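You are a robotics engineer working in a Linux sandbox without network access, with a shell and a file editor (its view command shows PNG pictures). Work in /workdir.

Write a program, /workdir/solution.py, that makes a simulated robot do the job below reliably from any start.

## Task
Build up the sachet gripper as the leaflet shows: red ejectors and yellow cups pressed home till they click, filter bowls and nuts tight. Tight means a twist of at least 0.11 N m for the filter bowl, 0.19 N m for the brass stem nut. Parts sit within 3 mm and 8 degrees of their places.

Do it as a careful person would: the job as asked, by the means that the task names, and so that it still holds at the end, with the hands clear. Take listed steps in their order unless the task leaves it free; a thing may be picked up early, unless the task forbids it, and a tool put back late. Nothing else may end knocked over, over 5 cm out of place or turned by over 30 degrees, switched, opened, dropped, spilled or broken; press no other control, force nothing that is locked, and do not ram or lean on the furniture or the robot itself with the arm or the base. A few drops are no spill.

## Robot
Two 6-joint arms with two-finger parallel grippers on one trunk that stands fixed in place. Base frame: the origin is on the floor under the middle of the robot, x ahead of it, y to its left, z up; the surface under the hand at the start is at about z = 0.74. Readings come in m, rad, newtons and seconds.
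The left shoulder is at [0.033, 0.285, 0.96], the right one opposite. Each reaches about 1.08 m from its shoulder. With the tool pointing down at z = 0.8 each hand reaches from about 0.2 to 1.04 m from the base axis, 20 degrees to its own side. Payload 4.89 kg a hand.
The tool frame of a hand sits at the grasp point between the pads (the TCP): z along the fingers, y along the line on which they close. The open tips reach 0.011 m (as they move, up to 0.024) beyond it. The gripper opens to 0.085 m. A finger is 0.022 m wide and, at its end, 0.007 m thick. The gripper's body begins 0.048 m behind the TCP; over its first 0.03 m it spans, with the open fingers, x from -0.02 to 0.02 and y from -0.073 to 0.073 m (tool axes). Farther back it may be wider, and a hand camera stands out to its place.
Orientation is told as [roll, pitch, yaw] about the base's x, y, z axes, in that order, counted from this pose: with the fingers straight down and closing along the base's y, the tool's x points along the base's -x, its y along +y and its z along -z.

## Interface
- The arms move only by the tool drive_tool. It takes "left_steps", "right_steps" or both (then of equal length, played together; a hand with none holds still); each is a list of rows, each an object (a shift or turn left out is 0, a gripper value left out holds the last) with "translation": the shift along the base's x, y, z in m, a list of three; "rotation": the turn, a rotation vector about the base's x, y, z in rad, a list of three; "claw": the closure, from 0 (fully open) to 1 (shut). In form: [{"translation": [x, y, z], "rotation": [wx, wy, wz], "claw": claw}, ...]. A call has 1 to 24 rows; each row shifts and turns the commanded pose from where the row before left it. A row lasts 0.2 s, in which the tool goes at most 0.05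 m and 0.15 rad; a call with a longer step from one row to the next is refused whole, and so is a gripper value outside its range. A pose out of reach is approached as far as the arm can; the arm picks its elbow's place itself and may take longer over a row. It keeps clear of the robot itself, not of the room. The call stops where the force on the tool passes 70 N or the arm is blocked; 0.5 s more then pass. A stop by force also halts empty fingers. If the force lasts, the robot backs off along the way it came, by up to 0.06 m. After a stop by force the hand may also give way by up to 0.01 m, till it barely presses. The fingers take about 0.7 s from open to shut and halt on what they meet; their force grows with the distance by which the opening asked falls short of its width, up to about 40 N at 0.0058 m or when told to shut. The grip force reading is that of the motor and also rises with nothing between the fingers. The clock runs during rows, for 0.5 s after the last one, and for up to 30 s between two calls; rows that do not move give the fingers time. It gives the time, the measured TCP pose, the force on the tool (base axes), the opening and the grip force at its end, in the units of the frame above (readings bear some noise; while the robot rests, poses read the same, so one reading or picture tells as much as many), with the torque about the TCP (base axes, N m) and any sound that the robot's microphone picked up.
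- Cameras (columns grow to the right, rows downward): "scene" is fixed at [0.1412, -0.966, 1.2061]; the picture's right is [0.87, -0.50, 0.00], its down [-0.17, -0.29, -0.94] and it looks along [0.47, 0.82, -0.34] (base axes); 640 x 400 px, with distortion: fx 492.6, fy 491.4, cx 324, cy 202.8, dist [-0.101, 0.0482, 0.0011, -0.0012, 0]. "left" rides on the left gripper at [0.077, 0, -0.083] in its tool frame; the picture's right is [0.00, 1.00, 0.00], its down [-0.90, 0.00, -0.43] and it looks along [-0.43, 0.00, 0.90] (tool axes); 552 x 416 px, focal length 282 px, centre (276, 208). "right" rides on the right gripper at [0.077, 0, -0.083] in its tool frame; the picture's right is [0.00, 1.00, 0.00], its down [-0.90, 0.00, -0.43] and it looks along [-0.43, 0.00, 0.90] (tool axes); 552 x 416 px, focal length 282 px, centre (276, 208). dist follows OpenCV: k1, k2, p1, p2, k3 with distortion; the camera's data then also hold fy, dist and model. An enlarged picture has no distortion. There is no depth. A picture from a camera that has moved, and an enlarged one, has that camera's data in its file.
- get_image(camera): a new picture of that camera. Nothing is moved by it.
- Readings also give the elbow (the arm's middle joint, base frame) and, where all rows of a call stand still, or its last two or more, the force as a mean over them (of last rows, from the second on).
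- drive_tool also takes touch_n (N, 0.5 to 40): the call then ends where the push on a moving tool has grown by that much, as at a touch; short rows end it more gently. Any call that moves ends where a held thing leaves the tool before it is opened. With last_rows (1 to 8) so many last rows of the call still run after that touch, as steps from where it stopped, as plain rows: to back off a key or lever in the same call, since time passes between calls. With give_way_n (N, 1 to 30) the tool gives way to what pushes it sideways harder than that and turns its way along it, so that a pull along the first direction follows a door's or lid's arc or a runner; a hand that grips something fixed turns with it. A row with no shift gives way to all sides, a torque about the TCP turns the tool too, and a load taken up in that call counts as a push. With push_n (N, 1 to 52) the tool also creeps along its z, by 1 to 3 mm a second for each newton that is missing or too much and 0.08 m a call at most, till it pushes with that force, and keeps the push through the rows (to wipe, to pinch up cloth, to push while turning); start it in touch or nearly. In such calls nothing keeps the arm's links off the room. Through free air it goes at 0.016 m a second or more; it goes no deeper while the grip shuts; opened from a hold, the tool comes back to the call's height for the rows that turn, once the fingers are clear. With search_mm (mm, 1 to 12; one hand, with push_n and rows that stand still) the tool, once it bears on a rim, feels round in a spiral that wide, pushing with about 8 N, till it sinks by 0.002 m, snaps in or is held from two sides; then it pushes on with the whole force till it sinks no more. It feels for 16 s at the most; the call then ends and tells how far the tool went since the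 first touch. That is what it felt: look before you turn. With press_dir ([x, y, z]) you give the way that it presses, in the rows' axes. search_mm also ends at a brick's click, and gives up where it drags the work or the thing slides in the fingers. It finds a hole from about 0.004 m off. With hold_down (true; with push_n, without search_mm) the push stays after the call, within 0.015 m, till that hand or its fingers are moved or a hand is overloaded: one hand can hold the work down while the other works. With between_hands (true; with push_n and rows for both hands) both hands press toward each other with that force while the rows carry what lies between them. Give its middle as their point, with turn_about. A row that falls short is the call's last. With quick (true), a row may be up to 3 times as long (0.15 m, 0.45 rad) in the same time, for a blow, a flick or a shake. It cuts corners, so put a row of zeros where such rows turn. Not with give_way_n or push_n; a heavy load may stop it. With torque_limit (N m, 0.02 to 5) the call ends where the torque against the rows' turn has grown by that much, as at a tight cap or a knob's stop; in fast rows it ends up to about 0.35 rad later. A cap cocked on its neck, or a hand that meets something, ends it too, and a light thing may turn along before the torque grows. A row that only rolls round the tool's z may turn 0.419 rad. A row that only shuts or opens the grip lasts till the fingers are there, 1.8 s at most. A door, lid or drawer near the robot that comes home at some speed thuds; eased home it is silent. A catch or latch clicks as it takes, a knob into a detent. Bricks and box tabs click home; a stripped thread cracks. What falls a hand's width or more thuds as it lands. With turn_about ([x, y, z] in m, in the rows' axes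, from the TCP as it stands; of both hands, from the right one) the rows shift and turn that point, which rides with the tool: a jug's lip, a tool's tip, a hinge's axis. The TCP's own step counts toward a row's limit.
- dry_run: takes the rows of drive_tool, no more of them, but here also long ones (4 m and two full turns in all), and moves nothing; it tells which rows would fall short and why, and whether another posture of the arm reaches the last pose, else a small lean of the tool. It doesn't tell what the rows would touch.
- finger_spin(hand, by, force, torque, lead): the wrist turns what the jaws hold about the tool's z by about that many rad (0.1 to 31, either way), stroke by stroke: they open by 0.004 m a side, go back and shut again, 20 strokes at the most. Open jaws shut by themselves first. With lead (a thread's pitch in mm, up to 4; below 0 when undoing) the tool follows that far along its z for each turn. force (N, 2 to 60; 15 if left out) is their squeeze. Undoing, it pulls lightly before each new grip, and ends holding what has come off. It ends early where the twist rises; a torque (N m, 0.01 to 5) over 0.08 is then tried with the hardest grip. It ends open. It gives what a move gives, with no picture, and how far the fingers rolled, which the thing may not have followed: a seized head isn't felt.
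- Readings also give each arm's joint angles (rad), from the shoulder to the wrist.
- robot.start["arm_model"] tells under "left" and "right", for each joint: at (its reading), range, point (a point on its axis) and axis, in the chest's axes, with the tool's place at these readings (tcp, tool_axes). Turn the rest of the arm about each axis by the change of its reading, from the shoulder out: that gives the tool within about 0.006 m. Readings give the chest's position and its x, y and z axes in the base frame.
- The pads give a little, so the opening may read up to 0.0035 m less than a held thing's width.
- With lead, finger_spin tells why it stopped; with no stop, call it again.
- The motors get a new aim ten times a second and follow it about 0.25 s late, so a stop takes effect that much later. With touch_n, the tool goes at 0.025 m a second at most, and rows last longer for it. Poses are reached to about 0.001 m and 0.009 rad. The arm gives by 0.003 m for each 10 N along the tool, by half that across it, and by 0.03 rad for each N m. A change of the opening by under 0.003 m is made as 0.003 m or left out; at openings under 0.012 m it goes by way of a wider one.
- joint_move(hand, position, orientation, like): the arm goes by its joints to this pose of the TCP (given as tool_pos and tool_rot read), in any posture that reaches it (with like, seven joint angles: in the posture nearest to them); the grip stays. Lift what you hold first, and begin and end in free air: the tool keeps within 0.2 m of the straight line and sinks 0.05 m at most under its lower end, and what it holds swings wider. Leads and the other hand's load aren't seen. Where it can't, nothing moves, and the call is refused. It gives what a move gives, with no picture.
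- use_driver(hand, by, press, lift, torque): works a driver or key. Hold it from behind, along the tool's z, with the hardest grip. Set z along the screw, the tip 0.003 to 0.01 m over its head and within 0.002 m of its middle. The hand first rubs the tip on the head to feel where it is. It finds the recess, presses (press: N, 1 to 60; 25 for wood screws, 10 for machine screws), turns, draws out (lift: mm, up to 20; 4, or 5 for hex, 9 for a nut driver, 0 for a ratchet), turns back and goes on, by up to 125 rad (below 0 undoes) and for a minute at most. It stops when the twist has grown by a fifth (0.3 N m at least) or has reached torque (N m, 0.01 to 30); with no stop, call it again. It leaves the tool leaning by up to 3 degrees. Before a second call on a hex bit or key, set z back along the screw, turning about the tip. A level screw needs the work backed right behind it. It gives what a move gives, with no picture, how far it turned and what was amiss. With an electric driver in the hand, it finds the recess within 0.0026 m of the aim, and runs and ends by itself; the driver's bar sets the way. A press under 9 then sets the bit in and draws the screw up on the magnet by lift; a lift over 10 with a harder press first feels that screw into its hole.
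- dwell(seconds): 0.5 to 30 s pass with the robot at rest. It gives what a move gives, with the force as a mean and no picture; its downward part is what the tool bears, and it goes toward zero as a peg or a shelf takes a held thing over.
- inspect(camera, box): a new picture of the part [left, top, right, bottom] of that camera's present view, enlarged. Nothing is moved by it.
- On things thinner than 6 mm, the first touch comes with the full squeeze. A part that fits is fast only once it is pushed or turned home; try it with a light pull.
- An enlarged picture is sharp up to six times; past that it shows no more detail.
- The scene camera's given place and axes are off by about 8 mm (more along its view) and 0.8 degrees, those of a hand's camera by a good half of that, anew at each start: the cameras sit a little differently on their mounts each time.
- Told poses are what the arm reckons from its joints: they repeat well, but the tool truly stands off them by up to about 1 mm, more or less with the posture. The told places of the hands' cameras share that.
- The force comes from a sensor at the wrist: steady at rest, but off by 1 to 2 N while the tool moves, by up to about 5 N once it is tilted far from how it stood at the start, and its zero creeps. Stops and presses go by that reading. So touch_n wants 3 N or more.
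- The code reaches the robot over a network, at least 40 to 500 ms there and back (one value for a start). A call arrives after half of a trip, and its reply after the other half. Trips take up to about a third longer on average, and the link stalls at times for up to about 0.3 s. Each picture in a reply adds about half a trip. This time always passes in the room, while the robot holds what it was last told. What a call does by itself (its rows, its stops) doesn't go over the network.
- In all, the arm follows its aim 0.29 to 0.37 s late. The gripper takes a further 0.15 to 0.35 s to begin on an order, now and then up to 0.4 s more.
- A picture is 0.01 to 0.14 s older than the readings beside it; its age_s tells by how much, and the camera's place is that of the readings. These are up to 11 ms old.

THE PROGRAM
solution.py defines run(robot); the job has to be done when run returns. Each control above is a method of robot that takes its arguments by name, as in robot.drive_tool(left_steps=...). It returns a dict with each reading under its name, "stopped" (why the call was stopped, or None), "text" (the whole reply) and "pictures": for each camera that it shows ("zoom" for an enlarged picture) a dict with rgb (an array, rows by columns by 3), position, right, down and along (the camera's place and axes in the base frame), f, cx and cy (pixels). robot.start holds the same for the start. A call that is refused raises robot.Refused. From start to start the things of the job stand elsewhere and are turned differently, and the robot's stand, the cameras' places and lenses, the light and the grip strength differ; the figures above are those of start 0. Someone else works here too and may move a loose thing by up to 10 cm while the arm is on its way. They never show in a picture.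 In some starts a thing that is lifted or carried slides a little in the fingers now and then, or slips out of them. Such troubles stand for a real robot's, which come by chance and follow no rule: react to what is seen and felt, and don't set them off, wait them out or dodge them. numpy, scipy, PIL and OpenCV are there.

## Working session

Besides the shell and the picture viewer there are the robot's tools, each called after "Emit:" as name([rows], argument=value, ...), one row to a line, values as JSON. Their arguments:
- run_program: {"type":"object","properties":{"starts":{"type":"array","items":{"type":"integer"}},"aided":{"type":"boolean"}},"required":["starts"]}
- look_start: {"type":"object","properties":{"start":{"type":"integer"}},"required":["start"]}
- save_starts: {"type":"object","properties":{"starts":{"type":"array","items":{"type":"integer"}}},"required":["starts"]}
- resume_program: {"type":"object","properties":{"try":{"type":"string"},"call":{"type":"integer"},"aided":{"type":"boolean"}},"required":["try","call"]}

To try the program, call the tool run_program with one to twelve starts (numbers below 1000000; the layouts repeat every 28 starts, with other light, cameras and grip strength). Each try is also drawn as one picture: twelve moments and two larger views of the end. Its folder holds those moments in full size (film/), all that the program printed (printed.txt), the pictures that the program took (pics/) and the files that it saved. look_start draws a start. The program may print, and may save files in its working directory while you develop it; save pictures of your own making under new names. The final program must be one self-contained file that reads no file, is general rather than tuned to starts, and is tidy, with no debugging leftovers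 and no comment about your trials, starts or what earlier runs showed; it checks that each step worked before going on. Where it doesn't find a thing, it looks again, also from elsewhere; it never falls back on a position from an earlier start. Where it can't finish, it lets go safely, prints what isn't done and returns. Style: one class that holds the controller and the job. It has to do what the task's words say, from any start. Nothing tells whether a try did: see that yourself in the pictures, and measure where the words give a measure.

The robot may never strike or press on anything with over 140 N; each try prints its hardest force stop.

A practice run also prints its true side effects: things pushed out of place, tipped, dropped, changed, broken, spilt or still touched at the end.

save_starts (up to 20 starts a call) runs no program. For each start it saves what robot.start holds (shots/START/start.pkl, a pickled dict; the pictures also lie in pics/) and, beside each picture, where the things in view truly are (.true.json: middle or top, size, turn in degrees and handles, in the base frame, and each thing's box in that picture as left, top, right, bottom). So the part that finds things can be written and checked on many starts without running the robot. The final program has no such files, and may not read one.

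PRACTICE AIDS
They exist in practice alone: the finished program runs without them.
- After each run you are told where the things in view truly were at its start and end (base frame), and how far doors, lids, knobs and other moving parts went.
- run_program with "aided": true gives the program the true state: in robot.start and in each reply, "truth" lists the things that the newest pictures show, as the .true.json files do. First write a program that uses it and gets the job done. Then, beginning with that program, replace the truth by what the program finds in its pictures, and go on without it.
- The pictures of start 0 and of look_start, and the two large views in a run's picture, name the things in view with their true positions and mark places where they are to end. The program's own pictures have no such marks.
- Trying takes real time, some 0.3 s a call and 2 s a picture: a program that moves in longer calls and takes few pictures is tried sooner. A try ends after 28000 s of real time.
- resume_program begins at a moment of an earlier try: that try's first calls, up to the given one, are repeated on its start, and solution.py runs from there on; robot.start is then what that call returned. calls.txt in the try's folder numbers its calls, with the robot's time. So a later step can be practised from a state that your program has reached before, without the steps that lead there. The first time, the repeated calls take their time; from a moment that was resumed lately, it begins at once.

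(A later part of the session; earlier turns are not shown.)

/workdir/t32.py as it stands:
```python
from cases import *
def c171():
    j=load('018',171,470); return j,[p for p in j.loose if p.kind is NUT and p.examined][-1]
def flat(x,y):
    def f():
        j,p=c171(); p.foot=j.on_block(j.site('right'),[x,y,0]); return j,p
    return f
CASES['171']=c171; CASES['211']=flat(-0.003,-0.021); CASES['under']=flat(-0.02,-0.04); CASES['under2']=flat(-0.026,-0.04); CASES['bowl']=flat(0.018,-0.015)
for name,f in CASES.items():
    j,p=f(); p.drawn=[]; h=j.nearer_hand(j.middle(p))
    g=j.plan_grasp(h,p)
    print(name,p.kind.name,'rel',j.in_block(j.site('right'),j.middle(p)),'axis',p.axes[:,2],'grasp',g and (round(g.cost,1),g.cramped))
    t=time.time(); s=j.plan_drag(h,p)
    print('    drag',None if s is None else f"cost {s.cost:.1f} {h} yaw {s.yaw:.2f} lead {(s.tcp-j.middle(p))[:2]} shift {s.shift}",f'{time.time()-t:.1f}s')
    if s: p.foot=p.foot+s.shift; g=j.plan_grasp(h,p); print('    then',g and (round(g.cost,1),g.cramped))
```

```bash
cd /workdir; timeout 500 python3 t32.py 2>&1 | tail -40; python3 fin.py; cp solution.py final_v3.py; cp -r src src_v9_final3
```

```text
27 stem nut rel [-0.048 -0.078] axis [0.05   0.9988 0.    ] grasp (np.float64(36.2), np.True_)
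    drag None 0.7s
168 spacer sleeve rel [-0.0191  0.0091] axis [0.8384 0.545  0.    ] grasp (np.float64(34.4), np.True_)
    drag cost -14.1 right yaw 0.52 lead [0.    0.004] shift [ 0.    0.03 -0.  ] 0.2s
    then (np.float64(10.8), np.False_)
170 stem nut rel [ 0.0487 -0.0963] axis [0.2745 0.9616 0.    ] grasp (np.float64(36.6), np.True_)
    drag None 1.3s
171 stem nut rel [-0.0035 -0.0569] axis [0. 0. 1.] grasp (np.float64(28.7), np.True_)
    drag cost -14.3 right yaw 0.00 lead [0. 0.] shift [ 0.0141  0.0141 -0.    ] 0.1s
    then (np.float64(5.3), np.False_)
172 stem nut rel [-0.0191 -0.064 ] axis [ 0.8962 -0.4437  0.    ] grasp (np.float64(42.6), np.True_)
    drag cost -10.5 right yaw 1.57 lead [0.0074 0.0031] shift [ 0.0277  0.0115 -0.    ] 0.4s
    then (np.float64(11.6), np.False_)
179 ejector rel [ 0.113  -0.0003] axis [-0.7573 -0.653   0.    ] grasp (np.float64(9.1), np.False_)
    drag None 0.0s
211 stem nut rel [-0.003 -0.021] axis [0. 0. 1.] grasp (np.float64(32.7), np.True_)
    drag cost -13.3 right yaw 0.00 lead [0. 0.] shift [ 0.0077 -0.0185 -0.    ] 0.3s
    then (np.float64(8.8), np.False_)
under stem nut rel [-0.02 -0.04] axis [0. 0. 1.] grasp (np.float64(9.6), np.False_)
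    drag cost -7.4 right yaw 0.00 lead [0.008 0.   ] shift [ 0.02  0.   -0.  ] 0.7s
    then (np.float64(8.3), np.False_)
under2 stem nut rel [-0.026 -0.04 ] axis [0. 0. 1.] grasp (np.float64(29.7), np.True_)
    drag cost 6.4 right yaw -1.57 lead [0.008 0.   ] shift [ 0.03  0.   -0.  ] 1.6s
    then (np.float64(8.8), np.False_)
bowl stem nut rel [ 0.018 -0.015] axis [0. 0. 1.] grasp (np.float64(11.5), np.False_)
    drag cost -9.5 right yaw 0.52 lead [0. 0.] shift [-0.0115 -0.0277 -0.    ] 0.5s
    then (np.float64(7.4), np.False_)
1778 lines
```

Emit:
run_program(starts=[212,213,214,215,216,217,218,219,220,221,222,223])

```text
start 212: the program ran to its end; ended at 1044 s after 513 calls; force stops 0; side effects: none; picture: runs/035_start212/film.png
truly, at the start (base frame, m): filter element middle [0.763, -0.122, 0.758], turned 9.0 degrees; spacer sleeve middle [0.383, -0.033, 0.751], turned 81.0 degrees; filter element middle [0.514, -0.002, 0.758], turned 163.0 degrees; spacer sleeve middle [0.455, -0.044, 0.751], turned -131.0 degrees; filter element middle [0.485, -0.093, 0.758], turned -52.0 degrees; spacer sleeve middle [0.809, 0.171, 0.751], turned 168.0 degrees; backing plate middle [0.518, -0.354, 0.756], turned -76.0 degrees; ejector cartridge middle [0.494, 0.046, 0.758], turned 80.0 degrees; filter bowl middle [0.701, -0.11, 0.765], turned 27.0 degrees; brass stem nut middle [0.427, -0.273, 0.747], turned -166.0 degrees; bellows cup middle [0.448, -0.176, 0.755], turned -169.0 degrees; ejector cartridge middle [0.725, 0.075, 0.758], turned -149.0 degrees; filter bowl middle [0.704, 0.218, 0.765], turned -98.0 degrees; brass stem nut middle [0.666, -0.177, 0.747], turned -106.0 degrees; bellows cup middle [0.509, -0.528, 0.755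], turned -61.0 degrees; ejector cartridge middle [0.499, 0.081, 0.758], turned -105.0 degrees
truly, at the end (base frame, m): filter element middle [0.619, -0.235, 0.813], turned 14.0 degrees; spacer sleeve middle [0.536, -0.235, 0.806], turned 81.0 degrees; filter element middle [0.62, -0.066, 0.813], turned 168.0 degrees; filter element middle [0.62, -0.151, 0.813], turned -47.0 degrees; spacer sleeve middle [0.536, -0.066, 0.806], turned 170.0 degrees; backing plate middle [0.536, -0.15, 0.821], turned -90.0 degrees; ejector cartridge middle [0.578, -0.15, 0.797], turned 75.0 degrees; filter bowl middle [0.62, -0.235, 0.82], turned 32.0 degrees; brass stem nut middle [0.536, -0.15, 0.832], turned 177.0 degrees; ejector cartridge middle [0.578, -0.235, 0.797], turned -144.0 degrees; filter bowl middle [0.62, -0.065, 0.82], turned -92.0 degrees; bellows cup middle [0.536, -0.235, 0.856], turned -61.0 degrees; ejector cartridge middle [0.578, -0.065, 0.797], turned -50.0 degrees; filter bowl middle [0.62, -0.15, 0.82], turned -80.0 degrees; brass stem nut middle [0.536, -0.235, 0.832], turned 8.0 degrees; bellows cup middle [0.536, -0.15, 0.856], turned -87.0 degrees

start 213: the program ran to its end; ended at 1403 s after 524 calls; force stops 0; side effects: none; picture: runs/035_start213/film.png
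truly, at the start (base frame, m): filter element middle [0.647, 0.032, 0.758], turned -105.0 degrees; spacer sleeve middle [0.61, 0.283, 0.751], turned 122.0 degrees; filter element middle [0.455, 0.118, 0.758], turned 158.0 degrees; spacer sleeve middle [0.48, -0.078, 0.751], turned 29.0 degrees; filter element middle [0.675, -0.039, 0.758], turned -12.0 degrees; spacer sleeve middle [0.458, -0.013, 0.751], turned -125.0 degrees; backing plate middle [0.53, -0.369, 0.756], turned -73.0 degrees; ejector cartridge middle [0.652, -0.006, 0.758], turned -100.0 degrees; filter bowl middle [0.475, 0.194, 0.765], turned 13.0 degrees; brass stem nut middle [0.569, -0.224, 0.747], turned 71.0 degrees; bellows cup middle [0.673, -0.154, 0.755], turned -1.0 degrees; ejector cartridge middle [0.491, -0.123, 0.758], turned 68.0 degrees; filter bowl middle [0.564, 0.312, 0.765], turned 2.0 degrees; brass stem nut middle [0.715, -0.088, 0.747], turned 11.0 degrees; bellows cup middle [0.448, -0.206, 0.755], turned -113.0 degrees; ejector cartridge middle [0.436, 0.071, 0.758], turned 4.0 degrees
truly, at the end (base frame, m): filter element middle [0.62, -0.015, 0.813], turned -87.0 degrees; spacer sleeve middle [0.536, -0.015, 0.806], turned 122.0 degrees; filter element middle [0.62, -0.101, 0.813], turned 160.0 degrees; spacer sleeve middle [0.535, -0.185, 0.806], turned -1.0 degrees; spacer sleeve middle [0.536, -0.1, 0.806], turned -125.0 degrees; backing plate middle [0.536, -0.1, 0.821], turned -90.0 degrees; ejector cartridge middle [0.578, -0.1, 0.797], turned -91.0 degrees; filter bowl middle [0.62, -0.1, 0.82], turned 7.0 degrees; brass stem nut middle [0.536, -0.185, 0.832], turned 55.0 degrees; bellows cup middle [0.536, -0.1, 0.856], turned 49.0 degrees; ejector cartridge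 middle [0.578, -0.185, 0.797], turned 73.0 degrees; filter bowl middle [0.62, -0.015, 0.82], turned 4.0 degrees; brass stem nut middle [0.536, -0.015, 0.832], turned -4.0 degrees; bellows cup middle [0.536, -0.185, 0.856], turned -118.0 degrees; ejector cartridge middle [0.578, -0.015, 0.797], turned 48.0 degrees; filter bowl middle [0.62, -0.185, 0.82], turned 99.0 degrees

start 214: the program ran to its end; ended at 1208 s after 580 calls; force stops 0; side effects: none; picture: runs/035_start214/film.png
truly, at the start (base frame, m): filter element middle [0.45, 0.112, 0.758], turned 83.0 degrees; spacer sleeve middle [0.834, 0.436, 0.751], turned 141.0 degrees; filter element middle [0.519, 0.222, 0.758], turned -50.0 degrees; spacer sleeve middle [0.751, 0.24, 0.751], turned 106.0 degrees; filter element middle [0.495, 0.1, 0.758], turned 144.0 degrees; spacer sleeve middle [0.745, 0.086, 0.751], turned -63.0 degrees; backing plate middle [0.557, -0.124, 0.756], turned -81.0 degrees; ejector cartridge middle [0.554, 0.274, 0.758], turned -93.0 degrees; filter bowl middle [0.74, 0.44, 0.765], turned -17.0 degrees; brass stem nut middle [0.627, -0.026, 0.747], turned -159.0 degrees; bellows cup middle [0.64, -0.191, 0.755], turned 21.0 degrees; ejector cartridge middle [0.619, 0.274, 0.758], turned -42.0 degrees; filter bowl middle [0.702, 0.117, 0.765], turned 2.0 degrees; brass stem nut middle [0.818, 0.022, 0.747], turned 73.0 degrees; bellows cup middle [0.716, -0.048, 0.755], turned 103.0 degrees; ejector cartridge middle [0.752, 0.322, 0.758], turned 125.0 degrees
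truly, at the end (base frame, m): filter element middle [0.67, 0.15, 0.813], turned 88.0 degrees; spacer sleeve middle [0.586, 0.235, 0.806], turned 171.0 degrees; filter element middle [0.67, 0.235, 0.813], turned -45.0 degrees; spacer sleeve middle [0.586, 0.15, 0.806], turned 91.0 degrees; filter element middle [0.67, 0.065, 0.813], turned 140.0 degrees; spacer sleeve middle [0.586, 0.066, 0.806], turned -11.0 degrees; backing plate middle [0.586, 0.15, 0.821], turned -90.0 degrees; ejector cartridge middle [0.628, 0.15, 0.797], turned -69.0 degrees; filter bowl middle [0.67, 0.235, 0.82], turned -12.0 degrees; brass stem nut middle [0.586, 0.065, 0.832], turned -175.0 degrees; bellows cup middle [0.586, 0.065, 0.856], turned 16.0 degrees; ejector cartridge middle [0.628, 0.235, 0.797], turned 18.0 degrees; filter bowl middle [0.67, 0.15, 0.82], turned 11.0 degrees; brass stem nut middle [0.586, 0.235, 0.832], turned 59.0 degrees; bellows cup middle [0.586, 0.235, 0.856], turned 97.0 degrees; ejector cartridge middle [0.628, 0.065, 0.797], turned -86.0 degrees

start 215: the program ran to its end; ended at 1353 s after 587 calls; force stops 0; side effects: none; picture: runs/035_start215/film.png
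truly, at the start (base frame, m): filter element middle [0.565, 0.102, 0.758], turned 141.0 degrees; spacer sleeve middle [0.582, -0.199, 0.751], turned -47.0 degrees; filter element middle [0.787, -0.155, 0.758], turned 55.0 degrees; spacer sleeve middle [0.565, -0.14, 0.751], turned -146.0 degrees; filter element middle [0.792, -0.284, 0.758], turned 46.0 degrees; spacer sleeve middle [0.59, -0.023, 0.751], turned 152.0 degrees; backing plate middle [0.64, -0.49, 0.756], turned -99.0 degrees; ejector cartridge middle [0.494, -0.064, 0.758], turned 137.0 degrees; filter bowl middle [0.744, 0.168, 0.765], turned -54.0 degrees; brass stem nut middle [0.702, -0.336, 0.747], turned -90.0 degrees; bellows cup middle [0.534, -0.273, 0.755], turned 113.0 degrees; ejector cartridge middle [0.74, 0.225, 0.758], turned 49.0 degrees; filter bowl middle [0.869, 0.046, 0.765], turned -99.0 degrees; brass stem nut middle [0.826, -0.362, 0.747], turned -62.0 degrees; bellows cup middle [0.471, -0.39, 0.755], turned -153.0 degrees; ejector cartridge middle [0.85, -0.122, 0.758], turned -17.0 degrees
truly, at the end (base frame, m): filter element middle [0.72, -0.116, 0.813], turned 136.0 degrees; spacer sleeve middle [0.635, -0.286, 0.806], turned -39.0 degrees; filter element middle [0.72, -0.2, 0.813], turned 60.0 degrees; spacer sleeve middle [0.636, -0.2, 0.806], turned -167.0 degrees; filter element middle [0.72, -0.285, 0.813], turned 51.0 degrees; spacer sleeve middle [0.636, -0.115, 0.806], turned 147.0 degrees; backing plate middle [0.635, -0.2, 0.821], turned -90.0 degrees; ejector cartridge middle [0.678, -0.2, 0.797], turned -173.0 degrees; filter bowl middle [0.72, -0.115, 0.82], turned -58.0 degrees; brass stem nut middle [0.636, -0.285, 0.832], turned -107.0 degrees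; bellows cup middle [0.636, -0.115, 0.856], turned 111.0 degrees; ejector cartridge middle [0.678, -0.115, 0.797], turned 84.0 degrees; filter bowl middle [0.72, -0.2, 0.82], turned -104.0 degrees; brass stem nut middle [0.636, -0.2, 0.832], turned -78.0 degrees; bellows cup middle [0.636, -0.2, 0.856], turned -161.0 degrees; ejector cartridge middle [0.678, -0.285, 0.797], turned -10.0 degrees

start 216: the program ran to its end; ended at 1207 s after 532 calls; force stops 0; side effects: none; picture: runs/035_start216/film.png
truly, at the start (base frame, m): filter element middle [0.744, 0.021, 0.758], turned 61.0 degrees; spacer sleeve middle [0.54, 0.044, 0.751], turned -113.0 degrees; filter element middle [0.546, -0.004, 0.758], turned -4.0 degrees; spacer sleeve middle [0.6, 0.277, 0.751], turned -119.0 degrees; filter element middle [0.811, -0.155, 0.758], turned -158.0 degrees; spacer sleeve middle [0.869, 0.233, 0.751], turned 177.0 degrees; backing plate middle [0.536, -0.328, 0.756], turned -90.0 degrees; ejector cartridge middle [0.722, 0.087, 0.758], turned -156.0 degrees; filter bowl middle [0.741, -0.143, 0.765], turned 178.0 degrees; brass stem nut middle [0.683, -0.351, 0.747], turned -37.0 degrees; bellows cup middle [0.643, -0.445, 0.755], turned 32.0 degrees; ejector cartridge middle [0.808, 0.047, 0.758], turned -92.0 degrees; filter bowl middle [0.355, -0.045, 0.765], turned -179.0 degrees; brass stem nut middle [0.613, -0.231, 0.747], turned -81.0 degrees; bellows cup middle [0.552, -0.537, 0.755], turned 94.0 degrees; ejector cartridge middle [0.497, -0.1, 0.758], turned -43.0 degrees
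truly, at the end (base frame, m): filter element middle [0.67, -0.015, 0.813], turned 57.0 degrees; spacer sleeve middle [0.586, -0.1, 0.806], turned -123.0 degrees; spacer sleeve middle [0.585, -0.015, 0.806], turned -119.0 degrees; filter element middle [0.67, -0.186, 0.813], turned -163.0 degrees; spacer sleeve middle [0.586, -0.185, 0.806], turned -178.0 degrees; backing plate middle [0.586, -0.1, 0.821], turned -90.0 degrees; ejector cartridge middle [0.628, -0.015, 0.797], turned -140.0 degrees; filter bowl middle [0.67, -0.185, 0.82], turned 179.0 degrees; brass stem nut middle [0.586, -0.185, 0.832], turned -49.0 degrees; bellows cup middle [0.586, -0.1, 0.856], turned 28.0 degrees; ejector cartridge middle [0.628, -0.1, 0.797], turned -97.0 degrees; filter bowl middle [0.67, -0.1, 0.82], turned 178.0 degrees; brass stem nut middle [0.586, -0.1, 0.832], turned -98.0 degrees; bellows cup middle [0.586, -0.185, 0.856], turned 89.0 degrees; ejector cartridge middle [0.628, -0.185, 0.797], turned -48.0 degrees; filter bowl middle [0.67, -0.015, 0.82], turned 151.0 degrees

start 217: the program ran to its end; ended at 1424 s after 601 calls; force stops 0; side effects: none; picture: runs/035_start217/film.png
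truly, at the start (base frame, m): filter element middle [0.795, -0.251, 0.758], turned -7.0 degrees; spacer sleeve middle [0.459, -0.045, 0.751], turned -148.0 degrees; filter element middle [0.68, -0.332, 0.758], turned -110.0 degrees; spacer sleeve middle [0.516, -0.198, 0.751], turned -76.0 degrees; filter element middle [0.757, -0.11, 0.758], turned 57.0 degrees; spacer sleeve middle [0.767, -0.062, 0.751], turned -120.0 degrees; backing plate middle [0.587, -0.423, 0.756], turned -105.0 degrees; ejector cartridge middle [0.526, -0.047, 0.758], turned 87.0 degrees; filter bowl middle [0.858, -0.169, 0.765], turned -135.0 degrees; brass stem nut middle [0.838, -0.342, 0.747], turned -122.0 degrees; bellows cup middle [0.714, -0.431, 0.755], turned -147.0 degrees; ejector cartridge middle [0.852, 0.139, 0.758], turned 29.0 degrees; filter bowl middle [0.528, 0.131, 0.765], turned 71.0 degrees; brass stem nut middle [0.543, -0.264, 0.747], turned 153.0 degrees; bellows cup middle [0.855, -0.426, 0.755], turned 149.0 degrees; ejector cartridge middle [0.485, -0.096, 0.758], turned 111.0 degrees
truly, at the end (base frame, m): filter element middle [0.72, -0.2, 0.813], turned -10.0 degrees; spacer sleeve middle [0.637, -0.115, 0.806], turned -149.0 degrees; filter element middle [0.72, -0.285, 0.813], turned -107.0 degrees; spacer sleeve middle [0.636, -0.2, 0.806], turned -156.0 degrees; filter element middle [0.72, -0.116, 0.813], turned 49.0 degrees; spacer sleeve middle [0.635, -0.285, 0.806], turned -161.0 degrees; backing plate middle [0.636, -0.2, 0.821], turned -90.0 degrees; ejector cartridge middle [0.678, -0.2, 0.797], turned 90.0 degrees; filter bowl middle [0.72, -0.285, 0.82], turned -130.0 degrees; brass stem nut middle [0.636, -0.2, 0.832], turned -146.0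 degrees; bellows cup middle [0.636, -0.285, 0.856], turned -148.0 degrees; ejector cartridge middle [0.678, -0.285, 0.797], turned 42.0 degrees; filter bowl middle [0.72, -0.2, 0.82], turned 72.0 degrees; brass stem nut middle [0.636, -0.115, 0.832], turned 137.0 degrees; bellows cup middle [0.636, -0.2, 0.856], turned 148.0 degrees; ejector cartridge middle [0.678, -0.115, 0.797], turned 76.0 degrees

start 218: the program ran to its end; ended at 1095 s after 527 calls; force stops 0; side effects: none; picture: runs/035_start218/film.png
truly, at the start (base frame, m): filter element middle [0.767, 0.052, 0.758], turned 177.0 degrees; spacer sleeve middle [0.501, 0.161, 0.751], turned -157.0 degrees; filter element middle [0.84, 0.162, 0.758], turned -48.0 degrees; spacer sleeve middle [0.606, 0.35, 0.751], turned -147.0 degrees; filter element middle [0.353, 0.111, 0.758], turned 41.0 degrees; spacer sleeve middle [0.778, 0.13, 0.751], turned -25.0 degrees; backing plate middle [0.523, -0.32, 0.756], turned -72.0 degrees; ejector cartridge middle [0.638, 0.077, 0.758], turned 4.0 degrees; filter bowl middle [0.624, -0.186, 0.765], turned -117.0 degrees; brass stem nut middle [0.636, -0.382, 0.747], turned 61.0 degrees; bellows cup middle [0.515, 0.054, 0.755], turned 40.0 degrees; ejector cartridge middle [0.722, 0.043, 0.758], turned -56.0 degrees; filter bowl middle [0.751, 0.261, 0.765], turned -131.0 degrees; brass stem nut middle [0.535, -0.124, 0.747], turned -130.0 degrees; bellows cup middle [0.698, -0.184, 0.755], turned -155.0 degrees; ejector cartridge middle [0.474, -0.024, 0.758], turned 102.0 degrees
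truly, at the end (base frame, m): filter element middle [0.67, -0.05, 0.813], turned 177.0 degrees; spacer sleeve middle [0.586, -0.05, 0.806], turned -168.0 degrees; filter element middle [0.67, 0.034, 0.813], turned -44.0 degrees; spacer sleeve middle [0.586, 0.035, 0.806], turned -167.0 degrees; filter element middle [0.67, -0.135, 0.813], turned 46.0 degrees; backing plate middle [0.586, -0.051, 0.821], turned -90.0 degrees; ejector cartridge middle [0.628, 0.035, 0.797], turned -56.0 degrees; filter bowl middle [0.67, -0.135, 0.82], turned -117.0 degrees; brass stem nut middle [0.586, -0.135, 0.832], turned 51.0 degrees; bellows cup middle [0.586, 0.035, 0.856], turned 39.0 degrees; ejector cartridge middle [0.628, -0.05, 0.797], turned -56.0 degrees; filter bowl middle [0.67, 0.035, 0.82], turned -124.0 degrees; brass stem nut middle [0.586, 0.035, 0.832], turned -148.0 degrees; bellows cup middle [0.586, -0.05, 0.856], turned -157.0 degrees; filter bowl middle [0.67, -0.05, 0.82], turned 30.0 degrees; brass stem nut middle [0.586, -0.05, 0.832], turned -38.0 degrees

start 219: the program ran to its end; ended at 1418 s after 596 calls; force stops 0; side effects: none; picture: runs/035_start219/film.png
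truly, at the start (base frame, m): filter element middle [0.625, 0.018, 0.758], turned -178.0 degrees; spacer sleeve middle [0.579, -0.163, 0.751], turned -8.0 degrees; filter element middle [0.786, -0.072, 0.758], turned -44.0 degrees; spacer sleeve middle [0.801, -0.176, 0.751], turned 69.0 degrees; filter element middle [0.694, 0.061, 0.746], turned -79.0 degrees; spacer sleeve middle [0.521, -0.164, 0.751], turned -138.0 degrees; backing plate middle [0.583, -0.305, 0.756], turned -73.0 degrees; ejector cartridge middle [0.522, -0.024, 0.758], turned 29.0 degrees; filter bowl middle [0.953, 0.127, 0.765], turned 69.0 degrees; brass stem nut middle [0.826, -0.332, 0.747], turned -18.0 degrees; bellows cup middle [0.643, -0.467, 0.755], turned -87.0 degrees; ejector cartridge middle [0.812, 0.215, 0.758], turned -60.0 degrees; filter bowl middle [0.714, 0.267, 0.765], turned -29.0 degrees; brass stem nut middle [0.882, -0.512, 0.747], turned 16.0 degrees; bellows cup middle [0.735, -0.295, 0.755], turned 151.0 degrees; ejector cartridge middle [0.537, -0.105, 0.758], turned 16.0 degrees
truly, at the end (base frame, m): filter element middle [0.72, -0.15, 0.813], turned 176.0 degrees; filter element middle [0.72, -0.235, 0.813], turned -40.0 degrees; spacer sleeve middle [0.636, -0.235, 0.806], turned 71.0 degrees; filter element middle [0.72, -0.065, 0.813], turned -92.0 degrees; backing plate middle [0.636, -0.15, 0.821], turned -90.0 degrees; ejector cartridge middle [0.678, -0.15, 0.797], turned 43.0 degrees; filter bowl middle [0.72, -0.235, 0.82], turned 79.0 degrees; brass stem nut middle [0.636, -0.15, 0.832], turned -33.0 degrees; bellows cup middle [0.636, -0.235, 0.856], turned -81.0 degrees; ejector cartridge middle [0.678, -0.065, 0.797], turned -55.0 degrees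; filter bowl middle [0.72, -0.065, 0.82], turned -34.0 degrees; brass stem nut middle [0.636, -0.235, 0.832], turned 4.0 degrees; bellows cup middle [0.636, -0.065, 0.856], turned 156.0 degrees; ejector cartridge middle [0.678, -0.235, 0.797], turned 51.0 degrees; filter bowl middle [0.72, -0.15, 0.82], turned 95.0 degrees; brass stem nut middle [0.636, -0.065, 0.832], turned -110.0 degrees

start 220: the program ran to its end; ended at 1008 s after 501 calls; force stops 0; side effects: none; picture: runs/035_start220/film.png
truly, at the start (base frame, m): filter element middle [0.489, -0.09, 0.758], turned -40.0 degrees; spacer sleeve middle [0.427, -0.252, 0.751], turned 20.0 degrees; filter element middle [0.512, -0.197, 0.758], turned -96.0 degrees; spacer sleeve middle [0.477, -0.204, 0.751], turned -112.0 degrees; filter element middle [0.542, 0.121, 0.758], turned 16.0 degrees; spacer sleeve middle [0.77, -0.199, 0.751], turned 104.0 degrees; backing plate middle [0.456, -0.483, 0.756], turned -79.0 degrees; ejector cartridge middle [0.703, -0.115, 0.758], turned 174.0 degrees; filter bowl middle [0.67, 0.201, 0.765], turned -48.0 degrees; brass stem nut middle [0.586, -0.417, 0.747], turned -37.0 degrees; bellows cup middle [0.67, -0.654, 0.755], turned -165.0 degrees; ejector cartridge middle [0.546, -0.174, 0.758], turned -54.0 degrees; filter bowl middle [0.726, -0.284, 0.765], turned 148.0 degrees; brass stem nut middle [0.717, -0.37, 0.747], turned 94.0 degrees; bellows cup middle [0.789, -0.48, 0.755], turned 171.0 degrees; ejector cartridge middle [0.838, 0.044, 0.758], turned -50.0 degrees
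truly, at the end (base frame, m): filter element middle [0.67, -0.25, 0.813], turned -40.0 degrees; spacer sleeve middle [0.586, -0.335, 0.806], turned 20.0 degrees; filter element middle [0.67, -0.335, 0.813], turned -101.0 degrees; spacer sleeve middle [0.586, -0.25, 0.806], turned -102.0 degrees; filter element middle [0.67, -0.165, 0.813], turned 21.0 degrees; spacer sleeve middle [0.586, -0.165, 0.806], turned 105.0 degrees; backing plate middle [0.586, -0.25, 0.821], turned -90.0 degrees; ejector cartridge middle [0.628, -0.25, 0.797], turned 128.0 degrees; filter bowl middle [0.67, -0.165, 0.82], turned -43.0 degrees; brass stem nut middle [0.586, -0.335, 0.832], turned -54.0 degrees; bellows cup middle [0.586, -0.335, 0.856], turned -163.0 degrees; ejector cartridge middle [0.628, -0.335, 0.797], turned -34.0 degrees; filter bowl middle [0.67, -0.335, 0.82], turned 138.0 degrees; brass stem nut middle [0.586, -0.165, 0.832], turned 73.0 degrees; bellows cup middle [0.586, -0.25, 0.856], turned 171.0 degrees; ejector cartridge middle [0.628, -0.165, 0.797], turned -25.0 degrees

start 221: the program ran to its end; ended at 2181 s after 1069 calls; force stops 0; side effects: none; picture: runs/035_start221/film.png
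truly, at the start (base frame, m): filter element middle [0.535, -0.13, 0.758], turned -99.0 degrees; spacer sleeve middle [0.858, -0.143, 0.751], turned 93.0 degrees; filter element middle [0.755, -0.18, 0.758], turned 64.0 degrees; spacer sleeve middle [0.77, -0.066, 0.751], turned 180.0 degrees; filter element middle [0.599, 0.125, 0.758], turned -92.0 degrees; spacer sleeve middle [0.528, -0.3, 0.751], turned 98.0 degrees; backing plate middle [0.634, -0.457, 0.756], turned -79.0 degrees; ejector cartridge middle [0.872, -0.074, 0.758], turned -14.0 degrees; filter bowl middle [0.432, -0.011, 0.765], turned 42.0 degrees; brass stem nut middle [0.45, -0.342, 0.747], turned -74.0 degrees; bellows cup middle [0.539, -0.596, 0.755], turned -76.0 degrees; ejector cartridge middle [0.79, -0.108, 0.758], turned 87.0 degrees; filter bowl middle [0.554, -0.186, 0.765], turned -169.0 degrees; brass stem nut middle [0.561, -0.36, 0.747], turned 97.0 degrees; bellows cup middle [0.85, -0.247, 0.755], turned 130.0 degrees; ejector cartridge middle [0.613, -0.124, 0.758], turned -115.0 degrees
truly, at the end (base frame, m): filter element middle [0.72, -0.251, 0.813], turned -103.0 degrees; spacer sleeve middle [0.858, -0.143, 0.751], turned 93.0 degrees; filter element middle [0.72, -0.165, 0.813], turned 44.0 degrees; spacer sleeve middle [0.821, -0.012, 0.751], turned -178.0 degrees; filter element middle [0.599, 0.125, 0.758], turned -92.0 degrees; spacer sleeve middle [0.528, -0.3, 0.751], turned 98.0 degrees; backing plate middle [0.634, -0.457, 0.756], turned -79.0 degrees; ejector cartridge middle [0.678, -0.335, 0.797], turned -14.0 degrees; filter bowl middle [0.432, -0.011, 0.765], turned 42.0 degrees; brass stem nut middle [0.45, -0.342, 0.747], turned -74.0 degrees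; bellows cup middle [0.539, -0.596, 0.755], turned -76.0 degrees; ejector cartridge middle [0.678, -0.25, 0.797], turned 102.0 degrees; filter bowl middle [0.554, -0.186, 0.765], turned -169.0 degrees; brass stem nut middle [0.561, -0.36, 0.747], turned 97.0 degrees; bellows cup middle [0.85, -0.247, 0.755], turned 130.0 degrees; ejector cartridge middle [0.678, -0.165, 0.797], turned -72.0 degrees
Stopped: no further filter element was found. Not fitted: 1 x filter element, 3 x filter bowl, 3 x spacer sleeve, 1 x backing plate, 3 x stem nut, 3 x cup

start 222: the program ran to its end; ended at 1131 s after 541 calls; force stops 0; side effects: none; picture: runs/035_start222/film.png
truly, at the start (base frame, m): filter element middle [0.34, 0.123, 0.758], turned 23.0 degrees; spacer sleeve middle [0.628, -0.002, 0.751], turned -64.0 degrees; filter element middle [0.618, 0.226, 0.758], turned 155.0 degrees; spacer sleeve middle [0.429, 0.024, 0.751], turned -86.0 degrees; filter element middle [0.57, 0.283, 0.758], turned 43.0 degrees; spacer sleeve middle [0.686, 0.225, 0.751], turned -110.0 degrees; backing plate middle [0.479, -0.302, 0.756], turned -94.0 degrees; ejector cartridge middle [0.733, 0.183, 0.758], turned -43.0 degrees; filter bowl middle [0.752, 0.102, 0.765], turned -125.0 degrees; brass stem nut middle [0.691, -0.276, 0.747], turned 28.0 degrees; bellows cup middle [0.583, -0.434, 0.755], turned -121.0 degrees; ejector cartridge middle [0.495, 0.019, 0.758], turned 177.0 degrees; filter bowl middle [0.612, -0.263, 0.765], turned -18.0 degrees; brass stem nut middle [0.435, -0.095, 0.747], turned -166.0 degrees; bellows cup middle [0.388, -0.512, 0.755], turned -42.0 degrees; ejector cartridge middle [0.804, 0.21, 0.758], turned -109.0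 degrees
truly, at the end (base frame, m): filter element middle [0.57, -0.185, 0.813], turned 22.0 degrees; spacer sleeve middle [0.486, -0.185, 0.806], turned -43.0 degrees; filter element middle [0.57, -0.1, 0.813], turned 155.0 degrees; spacer sleeve middle [0.486, -0.1, 0.806], turned -105.0 degrees; filter element middle [0.57, -0.015, 0.813], turned 43.0 degrees; spacer sleeve middle [0.486, -0.016, 0.806], turned 150.0 degrees; backing plate middle [0.486, -0.1, 0.821], turned -90.0 degrees; ejector cartridge middle [0.528, -0.1, 0.797], turned -27.0 degrees; filter bowl middle [0.57, -0.015, 0.82], turned -143.0 degrees; brass stem nut middle [0.486, -0.1, 0.832], turned 18.0 degrees; bellows cup middle [0.486, -0.1, 0.856], turned -123.0 degrees; ejector cartridge middle [0.528, -0.015, 0.797], turned 117.0 degrees; filter bowl middle [0.57, -0.185, 0.82], turned -18.0 degrees; brass stem nut middle [0.486, -0.015, 0.832], turned 180.0 degrees; bellows cup middle [0.486, -0.185, 0.856], turned -47.0 degrees; ejector cartridge middle [0.528, -0.185, 0.797], turned -114.0 degrees

start 223: the program ran to its end; ended at 1122 s after 527 calls; force stops 0; side effects: none; picture: runs/035_start223/film.png
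truly, at the start (base frame, m): filter element middle [0.777, -0.053, 0.758], turned -120.0 degrees; spacer sleeve middle [0.777, -0.296, 0.751], turned -95.0 degrees; filter element middle [0.472, -0.302, 0.758], turned 19.0 degrees; spacer sleeve middle [0.532, -0.241, 0.751], turned -107.0 degrees; filter element middle [0.523, -0.023, 0.758], turned 132.0 degrees; spacer sleeve middle [0.719, -0.23, 0.751], turned 31.0 degrees; backing plate middle [0.593, -0.481, 0.756], turned -95.0 degrees; ejector cartridge middle [0.419, -0.045, 0.758], turned -140.0 degrees; filter bowl middle [0.521, 0.071, 0.765], turned 125.0 degrees; brass stem nut middle [0.479, -0.193, 0.747], turned -3.0 degrees; bellows cup middle [0.712, -0.14, 0.755], turned 134.0 degrees; ejector cartridge middle [0.435, -0.123, 0.758], turned -120.0 degrees; filter bowl middle [0.807, 0.1, 0.765], turned 102.0 degrees; brass stem nut middle [0.661, -0.399, 0.747], turned -117.0 degrees; bellows cup middle [0.533, -0.298, 0.755], turned -69.0 degrees; ejector cartridge middle [0.391, -0.154, 0.758], turned 24.0 degrees
truly, at the end (base frame, m): filter element middle [0.67, -0.165, 0.813], turned -124.0 degrees; spacer sleeve middle [0.586, -0.335, 0.806], turned -75.0 degrees; filter element middle [0.67, -0.335, 0.813], turned 14.0 degrees; spacer sleeve middle [0.586, -0.25, 0.806], turned -137.0 degrees; filter element middle [0.67, -0.25, 0.813], turned 137.0 degrees; backing plate middle [0.586, -0.25, 0.821], turned -90.0 degrees; ejector cartridge middle [0.628, -0.165, 0.797], turned -130.0 degrees; filter bowl middle [0.67, -0.335, 0.82], turned 121.0 degrees; brass stem nut middle [0.586, -0.165, 0.832], turned -20.0 degrees; bellows cup middle [0.586, -0.165, 0.856], turned 148.0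 degrees; ejector cartridge middle [0.628, -0.25, 0.797], turned -115.0 degrees; filter bowl middle [0.67, -0.165, 0.82], turned 97.0 degrees; brass stem nut middle [0.586, -0.25, 0.832], turned -137.0 degrees; bellows cup middle [0.586, -0.25, 0.856], turned -71.0 degrees; ejector cartridge middle [0.628, -0.335, 0.797], turned 60.0 degrees; filter bowl middle [0.67, -0.25, 0.82], turned -110.0 degrees
```

```bash
cd /workdir; ls runs/035_start221; ls runs/035_start221/pics | wc -l; head -c 1500 runs/035_start221/calls.txt; cat seq.py; cat events.py; cat off.py; cat src/c_vision.py
```

```text
calls.txt
film
film.png
pics
printed.txt
solution.py
918
1 1.6 s drive_tool
2 1.8 s get_image
3 4.5 s drive_tool
4 4.7 s get_image
5 7.3 s drive_tool
6 9.2 s drive_tool
7 9.4 s get_image
8 12.1 s drive_tool
9 12.3 s get_image
10 14.7 s drive_tool
11 14.8 s get_image
12 17.3 s drive_tool
13 18.4 s drive_tool
14 18.6 s inspect
15 20.0 s drive_tool
16 21.7 s drive_tool
17 21.9 s inspect
18 23.1 s drive_tool
19 24.2 s drive_tool
20 25.9 s drive_tool
21 26.0 s inspect
22 27.3 s drive_tool
23 30.1 s drive_tool
24 30.3 s inspect
25 31.6 s drive_tool
26 32.6 s drive_tool
27 34.3 s drive_tool
28 34.5 s inspect
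29 36.1 s drive_tool
30 38.4 s drive_tool
31 38.6 s inspect
32 40.2 s drive_tool
33 41.3 s drive_tool
34 41.5 s inspect
35 43.7 s drive_tool
36 46.8 s drive_tool
37 51.2 s drive_tool
38 52.9 s drive_tool
39 53.1 s inspect
40 54.5 s drive_tool
41 56.2 s drive_tool
42 56.4 s inspect
43 57.6 s drive_tool
44 58.7 s drive_tool
45 60.4 s drive_tool
46 60.6 s inspect
47 61.8 s drive_tool
48 65.0 s drive_tool
49 65.2 s inspect
50 66.4 s drive_tool
51 67.5 s drive_tool
52 69.2 s drive_tool
53 69.4 s inspect
54 70.6 s drive_tool
55 72.9 s drive_tool
56 73.1 s inspect
57 74.5 s drive_tool
58 75.6 s drive_tool
59 75.8 s inspect
60 82.9 s drive_tool
61 87.6 s drive_tool
62 91.3 s drive_tool
63 91.5 s get_image
64 94.0 s drive_tool
65 99.0 s drive_tool
66 99.2 s inspect
67 101.3 s drive_tool
68 103.0 s drive_tool
69 104.9 s drive_tool
70 106.6 s drive_tool
71 110.9 s drive_tool
72 112.0 s drive_tool
73 113.5 s drive_tool
74 115.6 s drive_tool
75 11"""Montage of a try's pictures between two calls."""
import sys,glob
from PIL import Image, ImageDraw
d,a,b=sys.argv[1],int(sys.argv[2]),int(sys.argv[3])
calls=[l.split() for l in open(d+'/calls.txt')]
shots=[i for i,c in enumerate(calls) if c[3][0]!='d']
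files=sorted(glob.glob(d+'/pics/*.png'),key=lambda f:int(f.split('/')[-1].split('_')[0]))
files=[f for f in files if not f.split('/')[-1].startswith('000')]
sel=[(i+1,f) for i,f in zip(shots,files) if a<=i+1<=b][:30]
n=5; w,h=345,260
W=Image.new('RGB',(n*w,((len(sel)+n-1)//n)*h))
for k,(i,f) in enumerate(sel):
    im=Image.open(f).convert('RGB').resize((w,h))
    ImageDraw.Draw(im).text((3,3),f'call {i} t={calls[i-1][1]} {f.split("/")[-1]}',fill='red')
    W.paste(im,((k%n)*w,(k//n)*h))
W.save('/tmp/seq.png'); print(len(sel))
"""Montage of the three-view examinations in a try."""
import sys,glob,re
from PIL import Image, ImageDraw
run=sys.argv[1]; rows=[]
for s in sys.argv[2:]:
    d=f'runs/{run}_start{s}'
    calls=[l.split() for l in open(d+'/calls.txt')]
    code=''.join({'d':'.','g':'G','i':'z'}[c[3][0]] for c in calls)
    shots=[i for i,c in enumerate(code) if c!='.']
    files=sorted(glob.glob(d+'/pics/*.png'),key=lambda f:int(f.split('/')[-1].split('_')[0]))
    files=[f for f in files if not f.split('/')[-1].startswith('000')]
    print(s,len(shots),len(files))
    if len(shots)!=len(files): continue
    pic=dict(zip(shots,files))
    for m in re.finditer(r'(z\.{1,2}){3,}G',code):
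        if m.start()<62: continue
        zs=[i for i in range(m.start(),m.end()) if code[i]=='z']
        before=[i for i in shots if i<zs[-3]][-3:]
        rows.append((s,calls[zs[0]][1],[(i+1,pic[i]) for i in before+zs[-3:]]))
W=Image.new('RGB',(6*276,len(rows)*208))
for r,(s,t,fs) in enumerate(rows):
    for k,(n,f) in enumerate(fs):
        im=Image.open(f).convert('RGB').resize((276,208))
        ImageDraw.Draw(im).text((3,3),f's{s} t={t} call {n}',fill='red')
        W.paste(im,(k*276,r*208))
W.save('/tmp/ev.png'); print(len(rows))
"""offline helpers"""
import pickle,numpy as np,cv2,glob,json,types,time
np.set_printoptions(precision=4,suppress=True,linewidth=170)
src=''.join(open(f).read() for f in sorted(glob.glob('/workdir/src/*.py')))
exec(compile(src,'sol','exec'))
class Job(SachetGripperJob):
    def trace(s,*a):
        s.log.append(a)
def job(start):
    j=Job(types.SimpleNamespace(start=start)); j.log=[]; return j
def shot(s): return pickle.load(open(f'/workdir/shots/{s}/start.pkl','rb'))
NAMES={'ejector cartridge':EJECTOR,'filter element':FILTER,'filter bowl':BOWL,'spacer sleeve':SLEEVE,'backing plate':PLATE,'brass stem nut':NUT,'bellows cup':CUP}
    # ---------------------------------------------------------------- pictures

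    def view(self, hand, picture):
        return SimpleNamespace(
            hand=hand, picture=picture, paints={}, level=None, tcp=self.tcp(hand),
            axes=self.axes(hand), gap=self.gap(hand),
            rgb=cv2.GaussianBlur(picture["rgb"].astype(np.float32), (0, 0), 0.7))

    def photograph(self, hand):
        return self.view(hand, self.robot.get_image(camera=hand)["pictures"][hand])

    def close_up(self, hand, points, least=150):
        """An enlarged picture that holds the points."""
        whole = self.view(hand, self.robot.start["pictures"][hand])
        pixels = self.project(whole, points)
        low, high = pixels.min(0), pixels.max(0)
        frame = np.array(whole.rgb.shape[1::-1])
        size = frame * np.clip(max((high - low + 30) / frame), least / frame[0], 1)
        corner = np.clip((low + high - size) / 2, 0, frame - size)
        box = [int(value) for value in (*corner, *(corner + size))]
        return self.view(hand, self.robot.inspect(camera=hand, box=box)["pictures"]["zoom"])

    def camera(self, view, mount=None):
        mount = self.mount[view.hand] if mount is None else mount
        axes = view.axes @ LENS_AXES
        return (view.tcp + view.axes @ LENS + axes @ mount[:3],
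                axes @ cv2.Rodrigues(mount[3:6])[0], view.picture["f"] * (1 + mount[6]),
                np.array([view.picture["cx"], view.picture["cy"]]) - 0.5)

    def project(self, view, points, mount=None):
        place, axes, focal, centre = self.camera(view, mount)
        seen = (np.asarray(points) - place) @ axes
        return centre + focal * seen[..., :2] / np.maximum(seen[..., 2:], 0.005)

    def on_level(self, view, pixels, height):
        place, axes, focal, centre = self.camera(view)
        flat = (np.asarray(pixels, float) - centre) / focal
        rays = np.concatenate([flat, np.ones_like(flat[..., :1])], -1) @ axes.T
        return place + rays * (height - place[2]) / np.minimum(rays[..., 2:], -0.01)

    def pixel_size(self, view, point):
        place, axes, focal, _ = self.camera(view)
        return max((point - place) @ axes[:, 2], 0.02) / focal

    def ground(self, view, height=BENCH):
        rows, columns = np.indices(view.rgb.shape[:2])
        return self.on_level(view, np.stack([columns, rows], -1), height)

    def silhouette(self, view, solids, grow=0):
        mask = np.zeros(view.rgb.shape[:2], np.uint8)
        for solid in solids:
            pixels = np.clip(self.project(view, solid), -5000, 5000).round().astype(np.int32)
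            cv2.fillConvexPoly(mask, cv2.convexHull(pixels), 1)
        return cv2.dilate(mask, np.ones((2 * grow + 1,) * 2, np.uint8)) > 0

    def fingers(self, view, grow=0):
        """Where the hand's own fingers are in the picture."""
        half = view.gap / 2
        tip = self.tip(view.gap)
        pad = [(x, y, z) for x in (-0.011, 0.011) for y, z in (
            (half, tip), (half + 0.008, tip), (half, tip - 0.04), (half + 0.02, tip - 0.04))]
        link = [(x, y, z) for x in (-0.02, 0.02) for y, z in (
            (half, tip - 0.038), (half + 0.032, tip - 0.045), (0.008, -0.07), (0.075, -0.07))]
        solids = [np.array(part) * [1, side, 1] @ view.axes.T + view.tcp
                  for part in (pad, link) for side in (1, -1)]
        return self.silhouette(view, solids, grow)

    def balance(self, views):
        """Takes each camera's colour cast from the bench, which fills most of a wide view."""
        for hand in SIDE:
            colours = []
            for view in (view for view in views if view.hand == hand):
                spot = self.ground(view)[::4, ::4]
                bench = (np.abs(spot[..., 0] - 0.52) < 0.27) & (np.abs(spot[..., 1] + 0.1) < 0.45)
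                colour = view.rgb[::4, ::4][bench & ~self.fingers(view, 4)[::4, ::4]]
                colours.append(colour / np.maximum(colour[:, 1:2], 1))
            self.tint[hand] = (np.median(np.vstack(colours), 0) / BENCH_TINT).astype(np.float32)

    def colours(self, view):
        """Adds hue, saturation, and brightness as a multiple of the bench's, to a view."""
        if view.level is None:
            rgb = view.rgb / self.tint[view.hand]
            soft = cv2.GaussianBlur(rgb, (0, 0), 2) + 1
            off = np.linalg.norm(soft / soft[..., 1:2] - BENCH_TINT, axis=-1)
            bench = (off < 0.05) & (soft[..., 1] > 35)
            view.level = np.median(soft[..., 1][bench if bench.mean() > 0.03 else off >= 0])
            share = (bench & (soft[..., 1] > 0.7 * view.level)).astype(np.float32)
            local = [cv2.blur(cv2.blur(layer, (61, 61)), (61, 61))
                     for layer in (share * soft[..., 1], share)]
            local = (local[0] + 0.02 * view.level) / (local[1] + 0.02)
            view.hue = cv2.cvtColor(rgb / 512, cv2.COLOR_RGB2HSV)[..., 0]
            view.vivid = (rgb.max(-1) - rgb.min(-1)) / (rgb.max(-1) + 0.15 * view.level)
            view.bright = rgb.mean(-1) / (local * BENCH_TINT.mean())
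            view.warm, view.cold = ((rgb[..., k] + 10) / (rgb[..., 1] + 10) for k in (0, 2))
            view.green = 2 * soft[..., 1] / (soft[..., 0] + soft[..., 2])
            view.bench = (off < 0.06) & (view.bright < 1.25) | (view.bright < 0.6)
        return view

    def whiteness(self, view):
        """White against the bench and, on the block, against the pale deck."""
        ahead = self.on_level(view, np.array(view.bright.shape[::-1]) / [2, 3], BENCH + 0.03)
        size = int(0.02 / self.pixel_size(view, ahead)) | 1
        bright = view.bright + 0.05
        bright /= np.clip(cv2.morphologyEx(cv2.blur(bright, (3, 3)), cv2.MORPH_OPEN,
                                           np.ones((size, size))) + 0.08, 0.75, 1.1)
        white = np.clip(np.log(bright) / 0.55 + 3 * (view.warm - 0.92), -0.3, 1.6)
        block = self.body(self.fixtures(view.hand)[0])
        deck = self.silhouette(view, [block[block[:, 2] > DECK - 0.001]])
        if deck[::4, ::4].any():
            grey = view.rgb.mean(-1)
            nearest = ndimage.distance_transform_edt(~deck[::4, ::4], return_distances=False,
                                                     return_indices=True)
            around = cv2.medianBlur(grey[::4, ::4][tuple(nearest)].astype(np.uint8),
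                                    min(3 * size // 4 | 1, 99))
            around = cv2.resize(around.astype(np.float32), grey.shape[::-1])
            white[self.silhouette(view, [block], 1)] = 0
            white[deck] = np.clip(np.log((grey + 5) / (around + 5)) / 0.25, -0.3, 1.6)[deck]
        return np.where(view.vivid < 0.25, white, 0)

    def paint(self, view, colour):
        """How much each pixel has that colour, from 0 to about 1."""
        if colour not in view.paints:
            self.colours(view)
            if colour == "white":
                paint = self.whiteness(view)
            elif colour == "clear":
                paint = np.clip((view.cold - 1.025) / 0.06, 0, 1) * (view.bright > 0.5)
            else:
                hue, width = HUES[colour]
                paint = (np.minimum(view.vivid / 0.7, 1.1)
                         * np.exp(-(self.wrap(view.hue - hue, 360) / width) ** 4))
            view.paints[colour] = paint.astype(np.float32)
        return view.paints[colour]

    def score(self, view, kind):
        """How much each pixel looks like the inside of that kind's outline."""
        score = self.paint(view, kind.layers[0].colour)
        return np.maximum(score, np.clip(self.paint(view, "white"), 0, 1)) if kind is CUP else score

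    def shapes(self, kind):
        """Convex outlines of a part about its foot, with -1 for holes."""
        _, radius, low, high = kind.layers[0]
        shapes = [(self.prism(radius, low, kind.height if kind is CUP else high, kind.length), 1)]
        if kind is PLATE:
            hole = self.prism(STEM.radius, high, high)
            shapes += [(hole + [k * PITCH, 0, 0], -1) for k in (-1, 0, 1)]
        if kind is FILTER:
            shapes.append((self.prism(0.0056, high, high), 1))
        return shapes

    @staticmethod
    def sample(image, pixels):
        return ndimage.map_coordinates(image, [pixels[..., 1], pixels[..., 0]], order=1,
                                       mode="constant", cval=np.nan)

    def edges(self, view, score, hidden, solid, sign, span):
        """Walks round a solid's outline and finds the nearest falling edge across it."""
        hull = cv2.convexHull(self.project(view, solid).astype(np.float32))[:, 0].astype(float)
        sides = np.roll(hull, -1, 0) - hull
        lengths = np.linalg.norm(sides, axis=1) + 1e-9
        ends = np.cumsum(lengths)
        count = int(np.clip(ends[-1] / 4, 24, 120))
        along = (np.arange(count) + 0.5) * ends[-1] / count
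        side = np.searchsorted(ends, along)
        spots = hull[side] + sides[side] * (1 - (ends[side] - along) / lengths[side])[:, None]
        normals = sides[side][:, ::-1] * [1, -1] / lengths[side][:, None]
        normals *= np.sign(((spots - hull.mean(0)) * normals).sum(1))[:, None]
        offsets = np.arange(-span - 3, span + 3.01, 0.5)
        profile = self.sample(score, spots[:, None] + offsets[:, None] * normals[:, None])
        shown = ~np.isnan(profile).any(1) & (self.sample(hidden, spots) < 0.5)
        slope = -sign * ndimage.gaussian_filter1d(np.nan_to_num(profile), 2.5, order=1) * 10
        best = np.argmax((slope * np.exp(-(offsets / (1.5 * span)) ** 2))[:, 5:-5], 1) + 5
        before, peak, after = (slope[np.arange(count), best + k] for k in (-1, 0, 1))
        fine = np.clip(0.5 * (after - before) / np.maximum(2 * peak - before - after, 1e-6), -1, 1)
        reach = (spots * normals).sum(1) + offsets[best] + 0.5 * fine
        weight = np.where(peak > 0.12, np.sqrt(np.clip(peak / 0.6, 0, 1)), 0)
        return normals[shown], reach[shown], weight[shown]

    def sliding(self, thing):
        """The poses of a thing that is shifted over its support and, if it is long, turned."""
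        return lambda p: (thing.foot + [p[0], p[1], 0],
                          self.turn(p[2]) @ thing.axes if len(p) > 2 else thing.axes)

    def fit(self, view, score, shapes, pose, slack, hidden=None, span=0.004):
        """Fits outlines to the edges of a score picture.

        pose(parameters) gives foot and axes; slack is how far each may stray from zero.
        Returns the parameters and the share of the visible outline that agrees.
        """
        hidden = np.float32(self.fingers(view) if hidden is None else hidden)
        parameters = np.zeros(len(slack) + 1)       # the last one widens the outline
        pixel = self.pixel_size(view, pose(parameters[:-1])[0])
        unit = max(0.0003 / pixel, 0.5)

        def solids(parameters):
            foot, axes = pose(parameters[:-1])
            return [points @ axes.T + foot for points, _ in shapes]

        def misses(parameters):
            return np.concatenate([
                reach - (normals @ self.project(view, solid).T).max(1, initial=-1e9)
                - sign * parameters[-1] for solid, (normals, reach, _), (_, sign)
                in zip(solids(parameters), found, shapes)]) / unit

        def cost(parameters):
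            miss = misses(parameters)
            return np.r_[weight * np.sign(miss) * np.sqrt(np.log1p(miss ** 2)),
                         parameters / np.r_[slack, unit / 2]]

        for share in (1, 0.5, 0.3):
            found = [self.edges(view, score, hidden, solid, sign, max(share * span / pixel, 2))
                     for solid, (_, sign) in zip(solids(parameters), shapes)]
            weight = np.concatenate([edge[2] for edge in found])
            if np.count_nonzero(weight) < 8:
                return np.zeros(len(slack)), 0.0
            parameters = least_squares(cost, parameters, x_scale=np.r_[slack, 5], method="lm",
                                       max_nfev=60, xtol=1e-4, ftol=1e-4).x
        return parameters[:-1], float(np.mean((np.abs(misses(parameters)) < 2.2) & (weight > 0)))
```

Emit:
save_starts(starts=[221])

```text
shots/221: start.pkl, pics/000_scene.true.json, pics/000_right.true.json, pics/000_left.true.json
```

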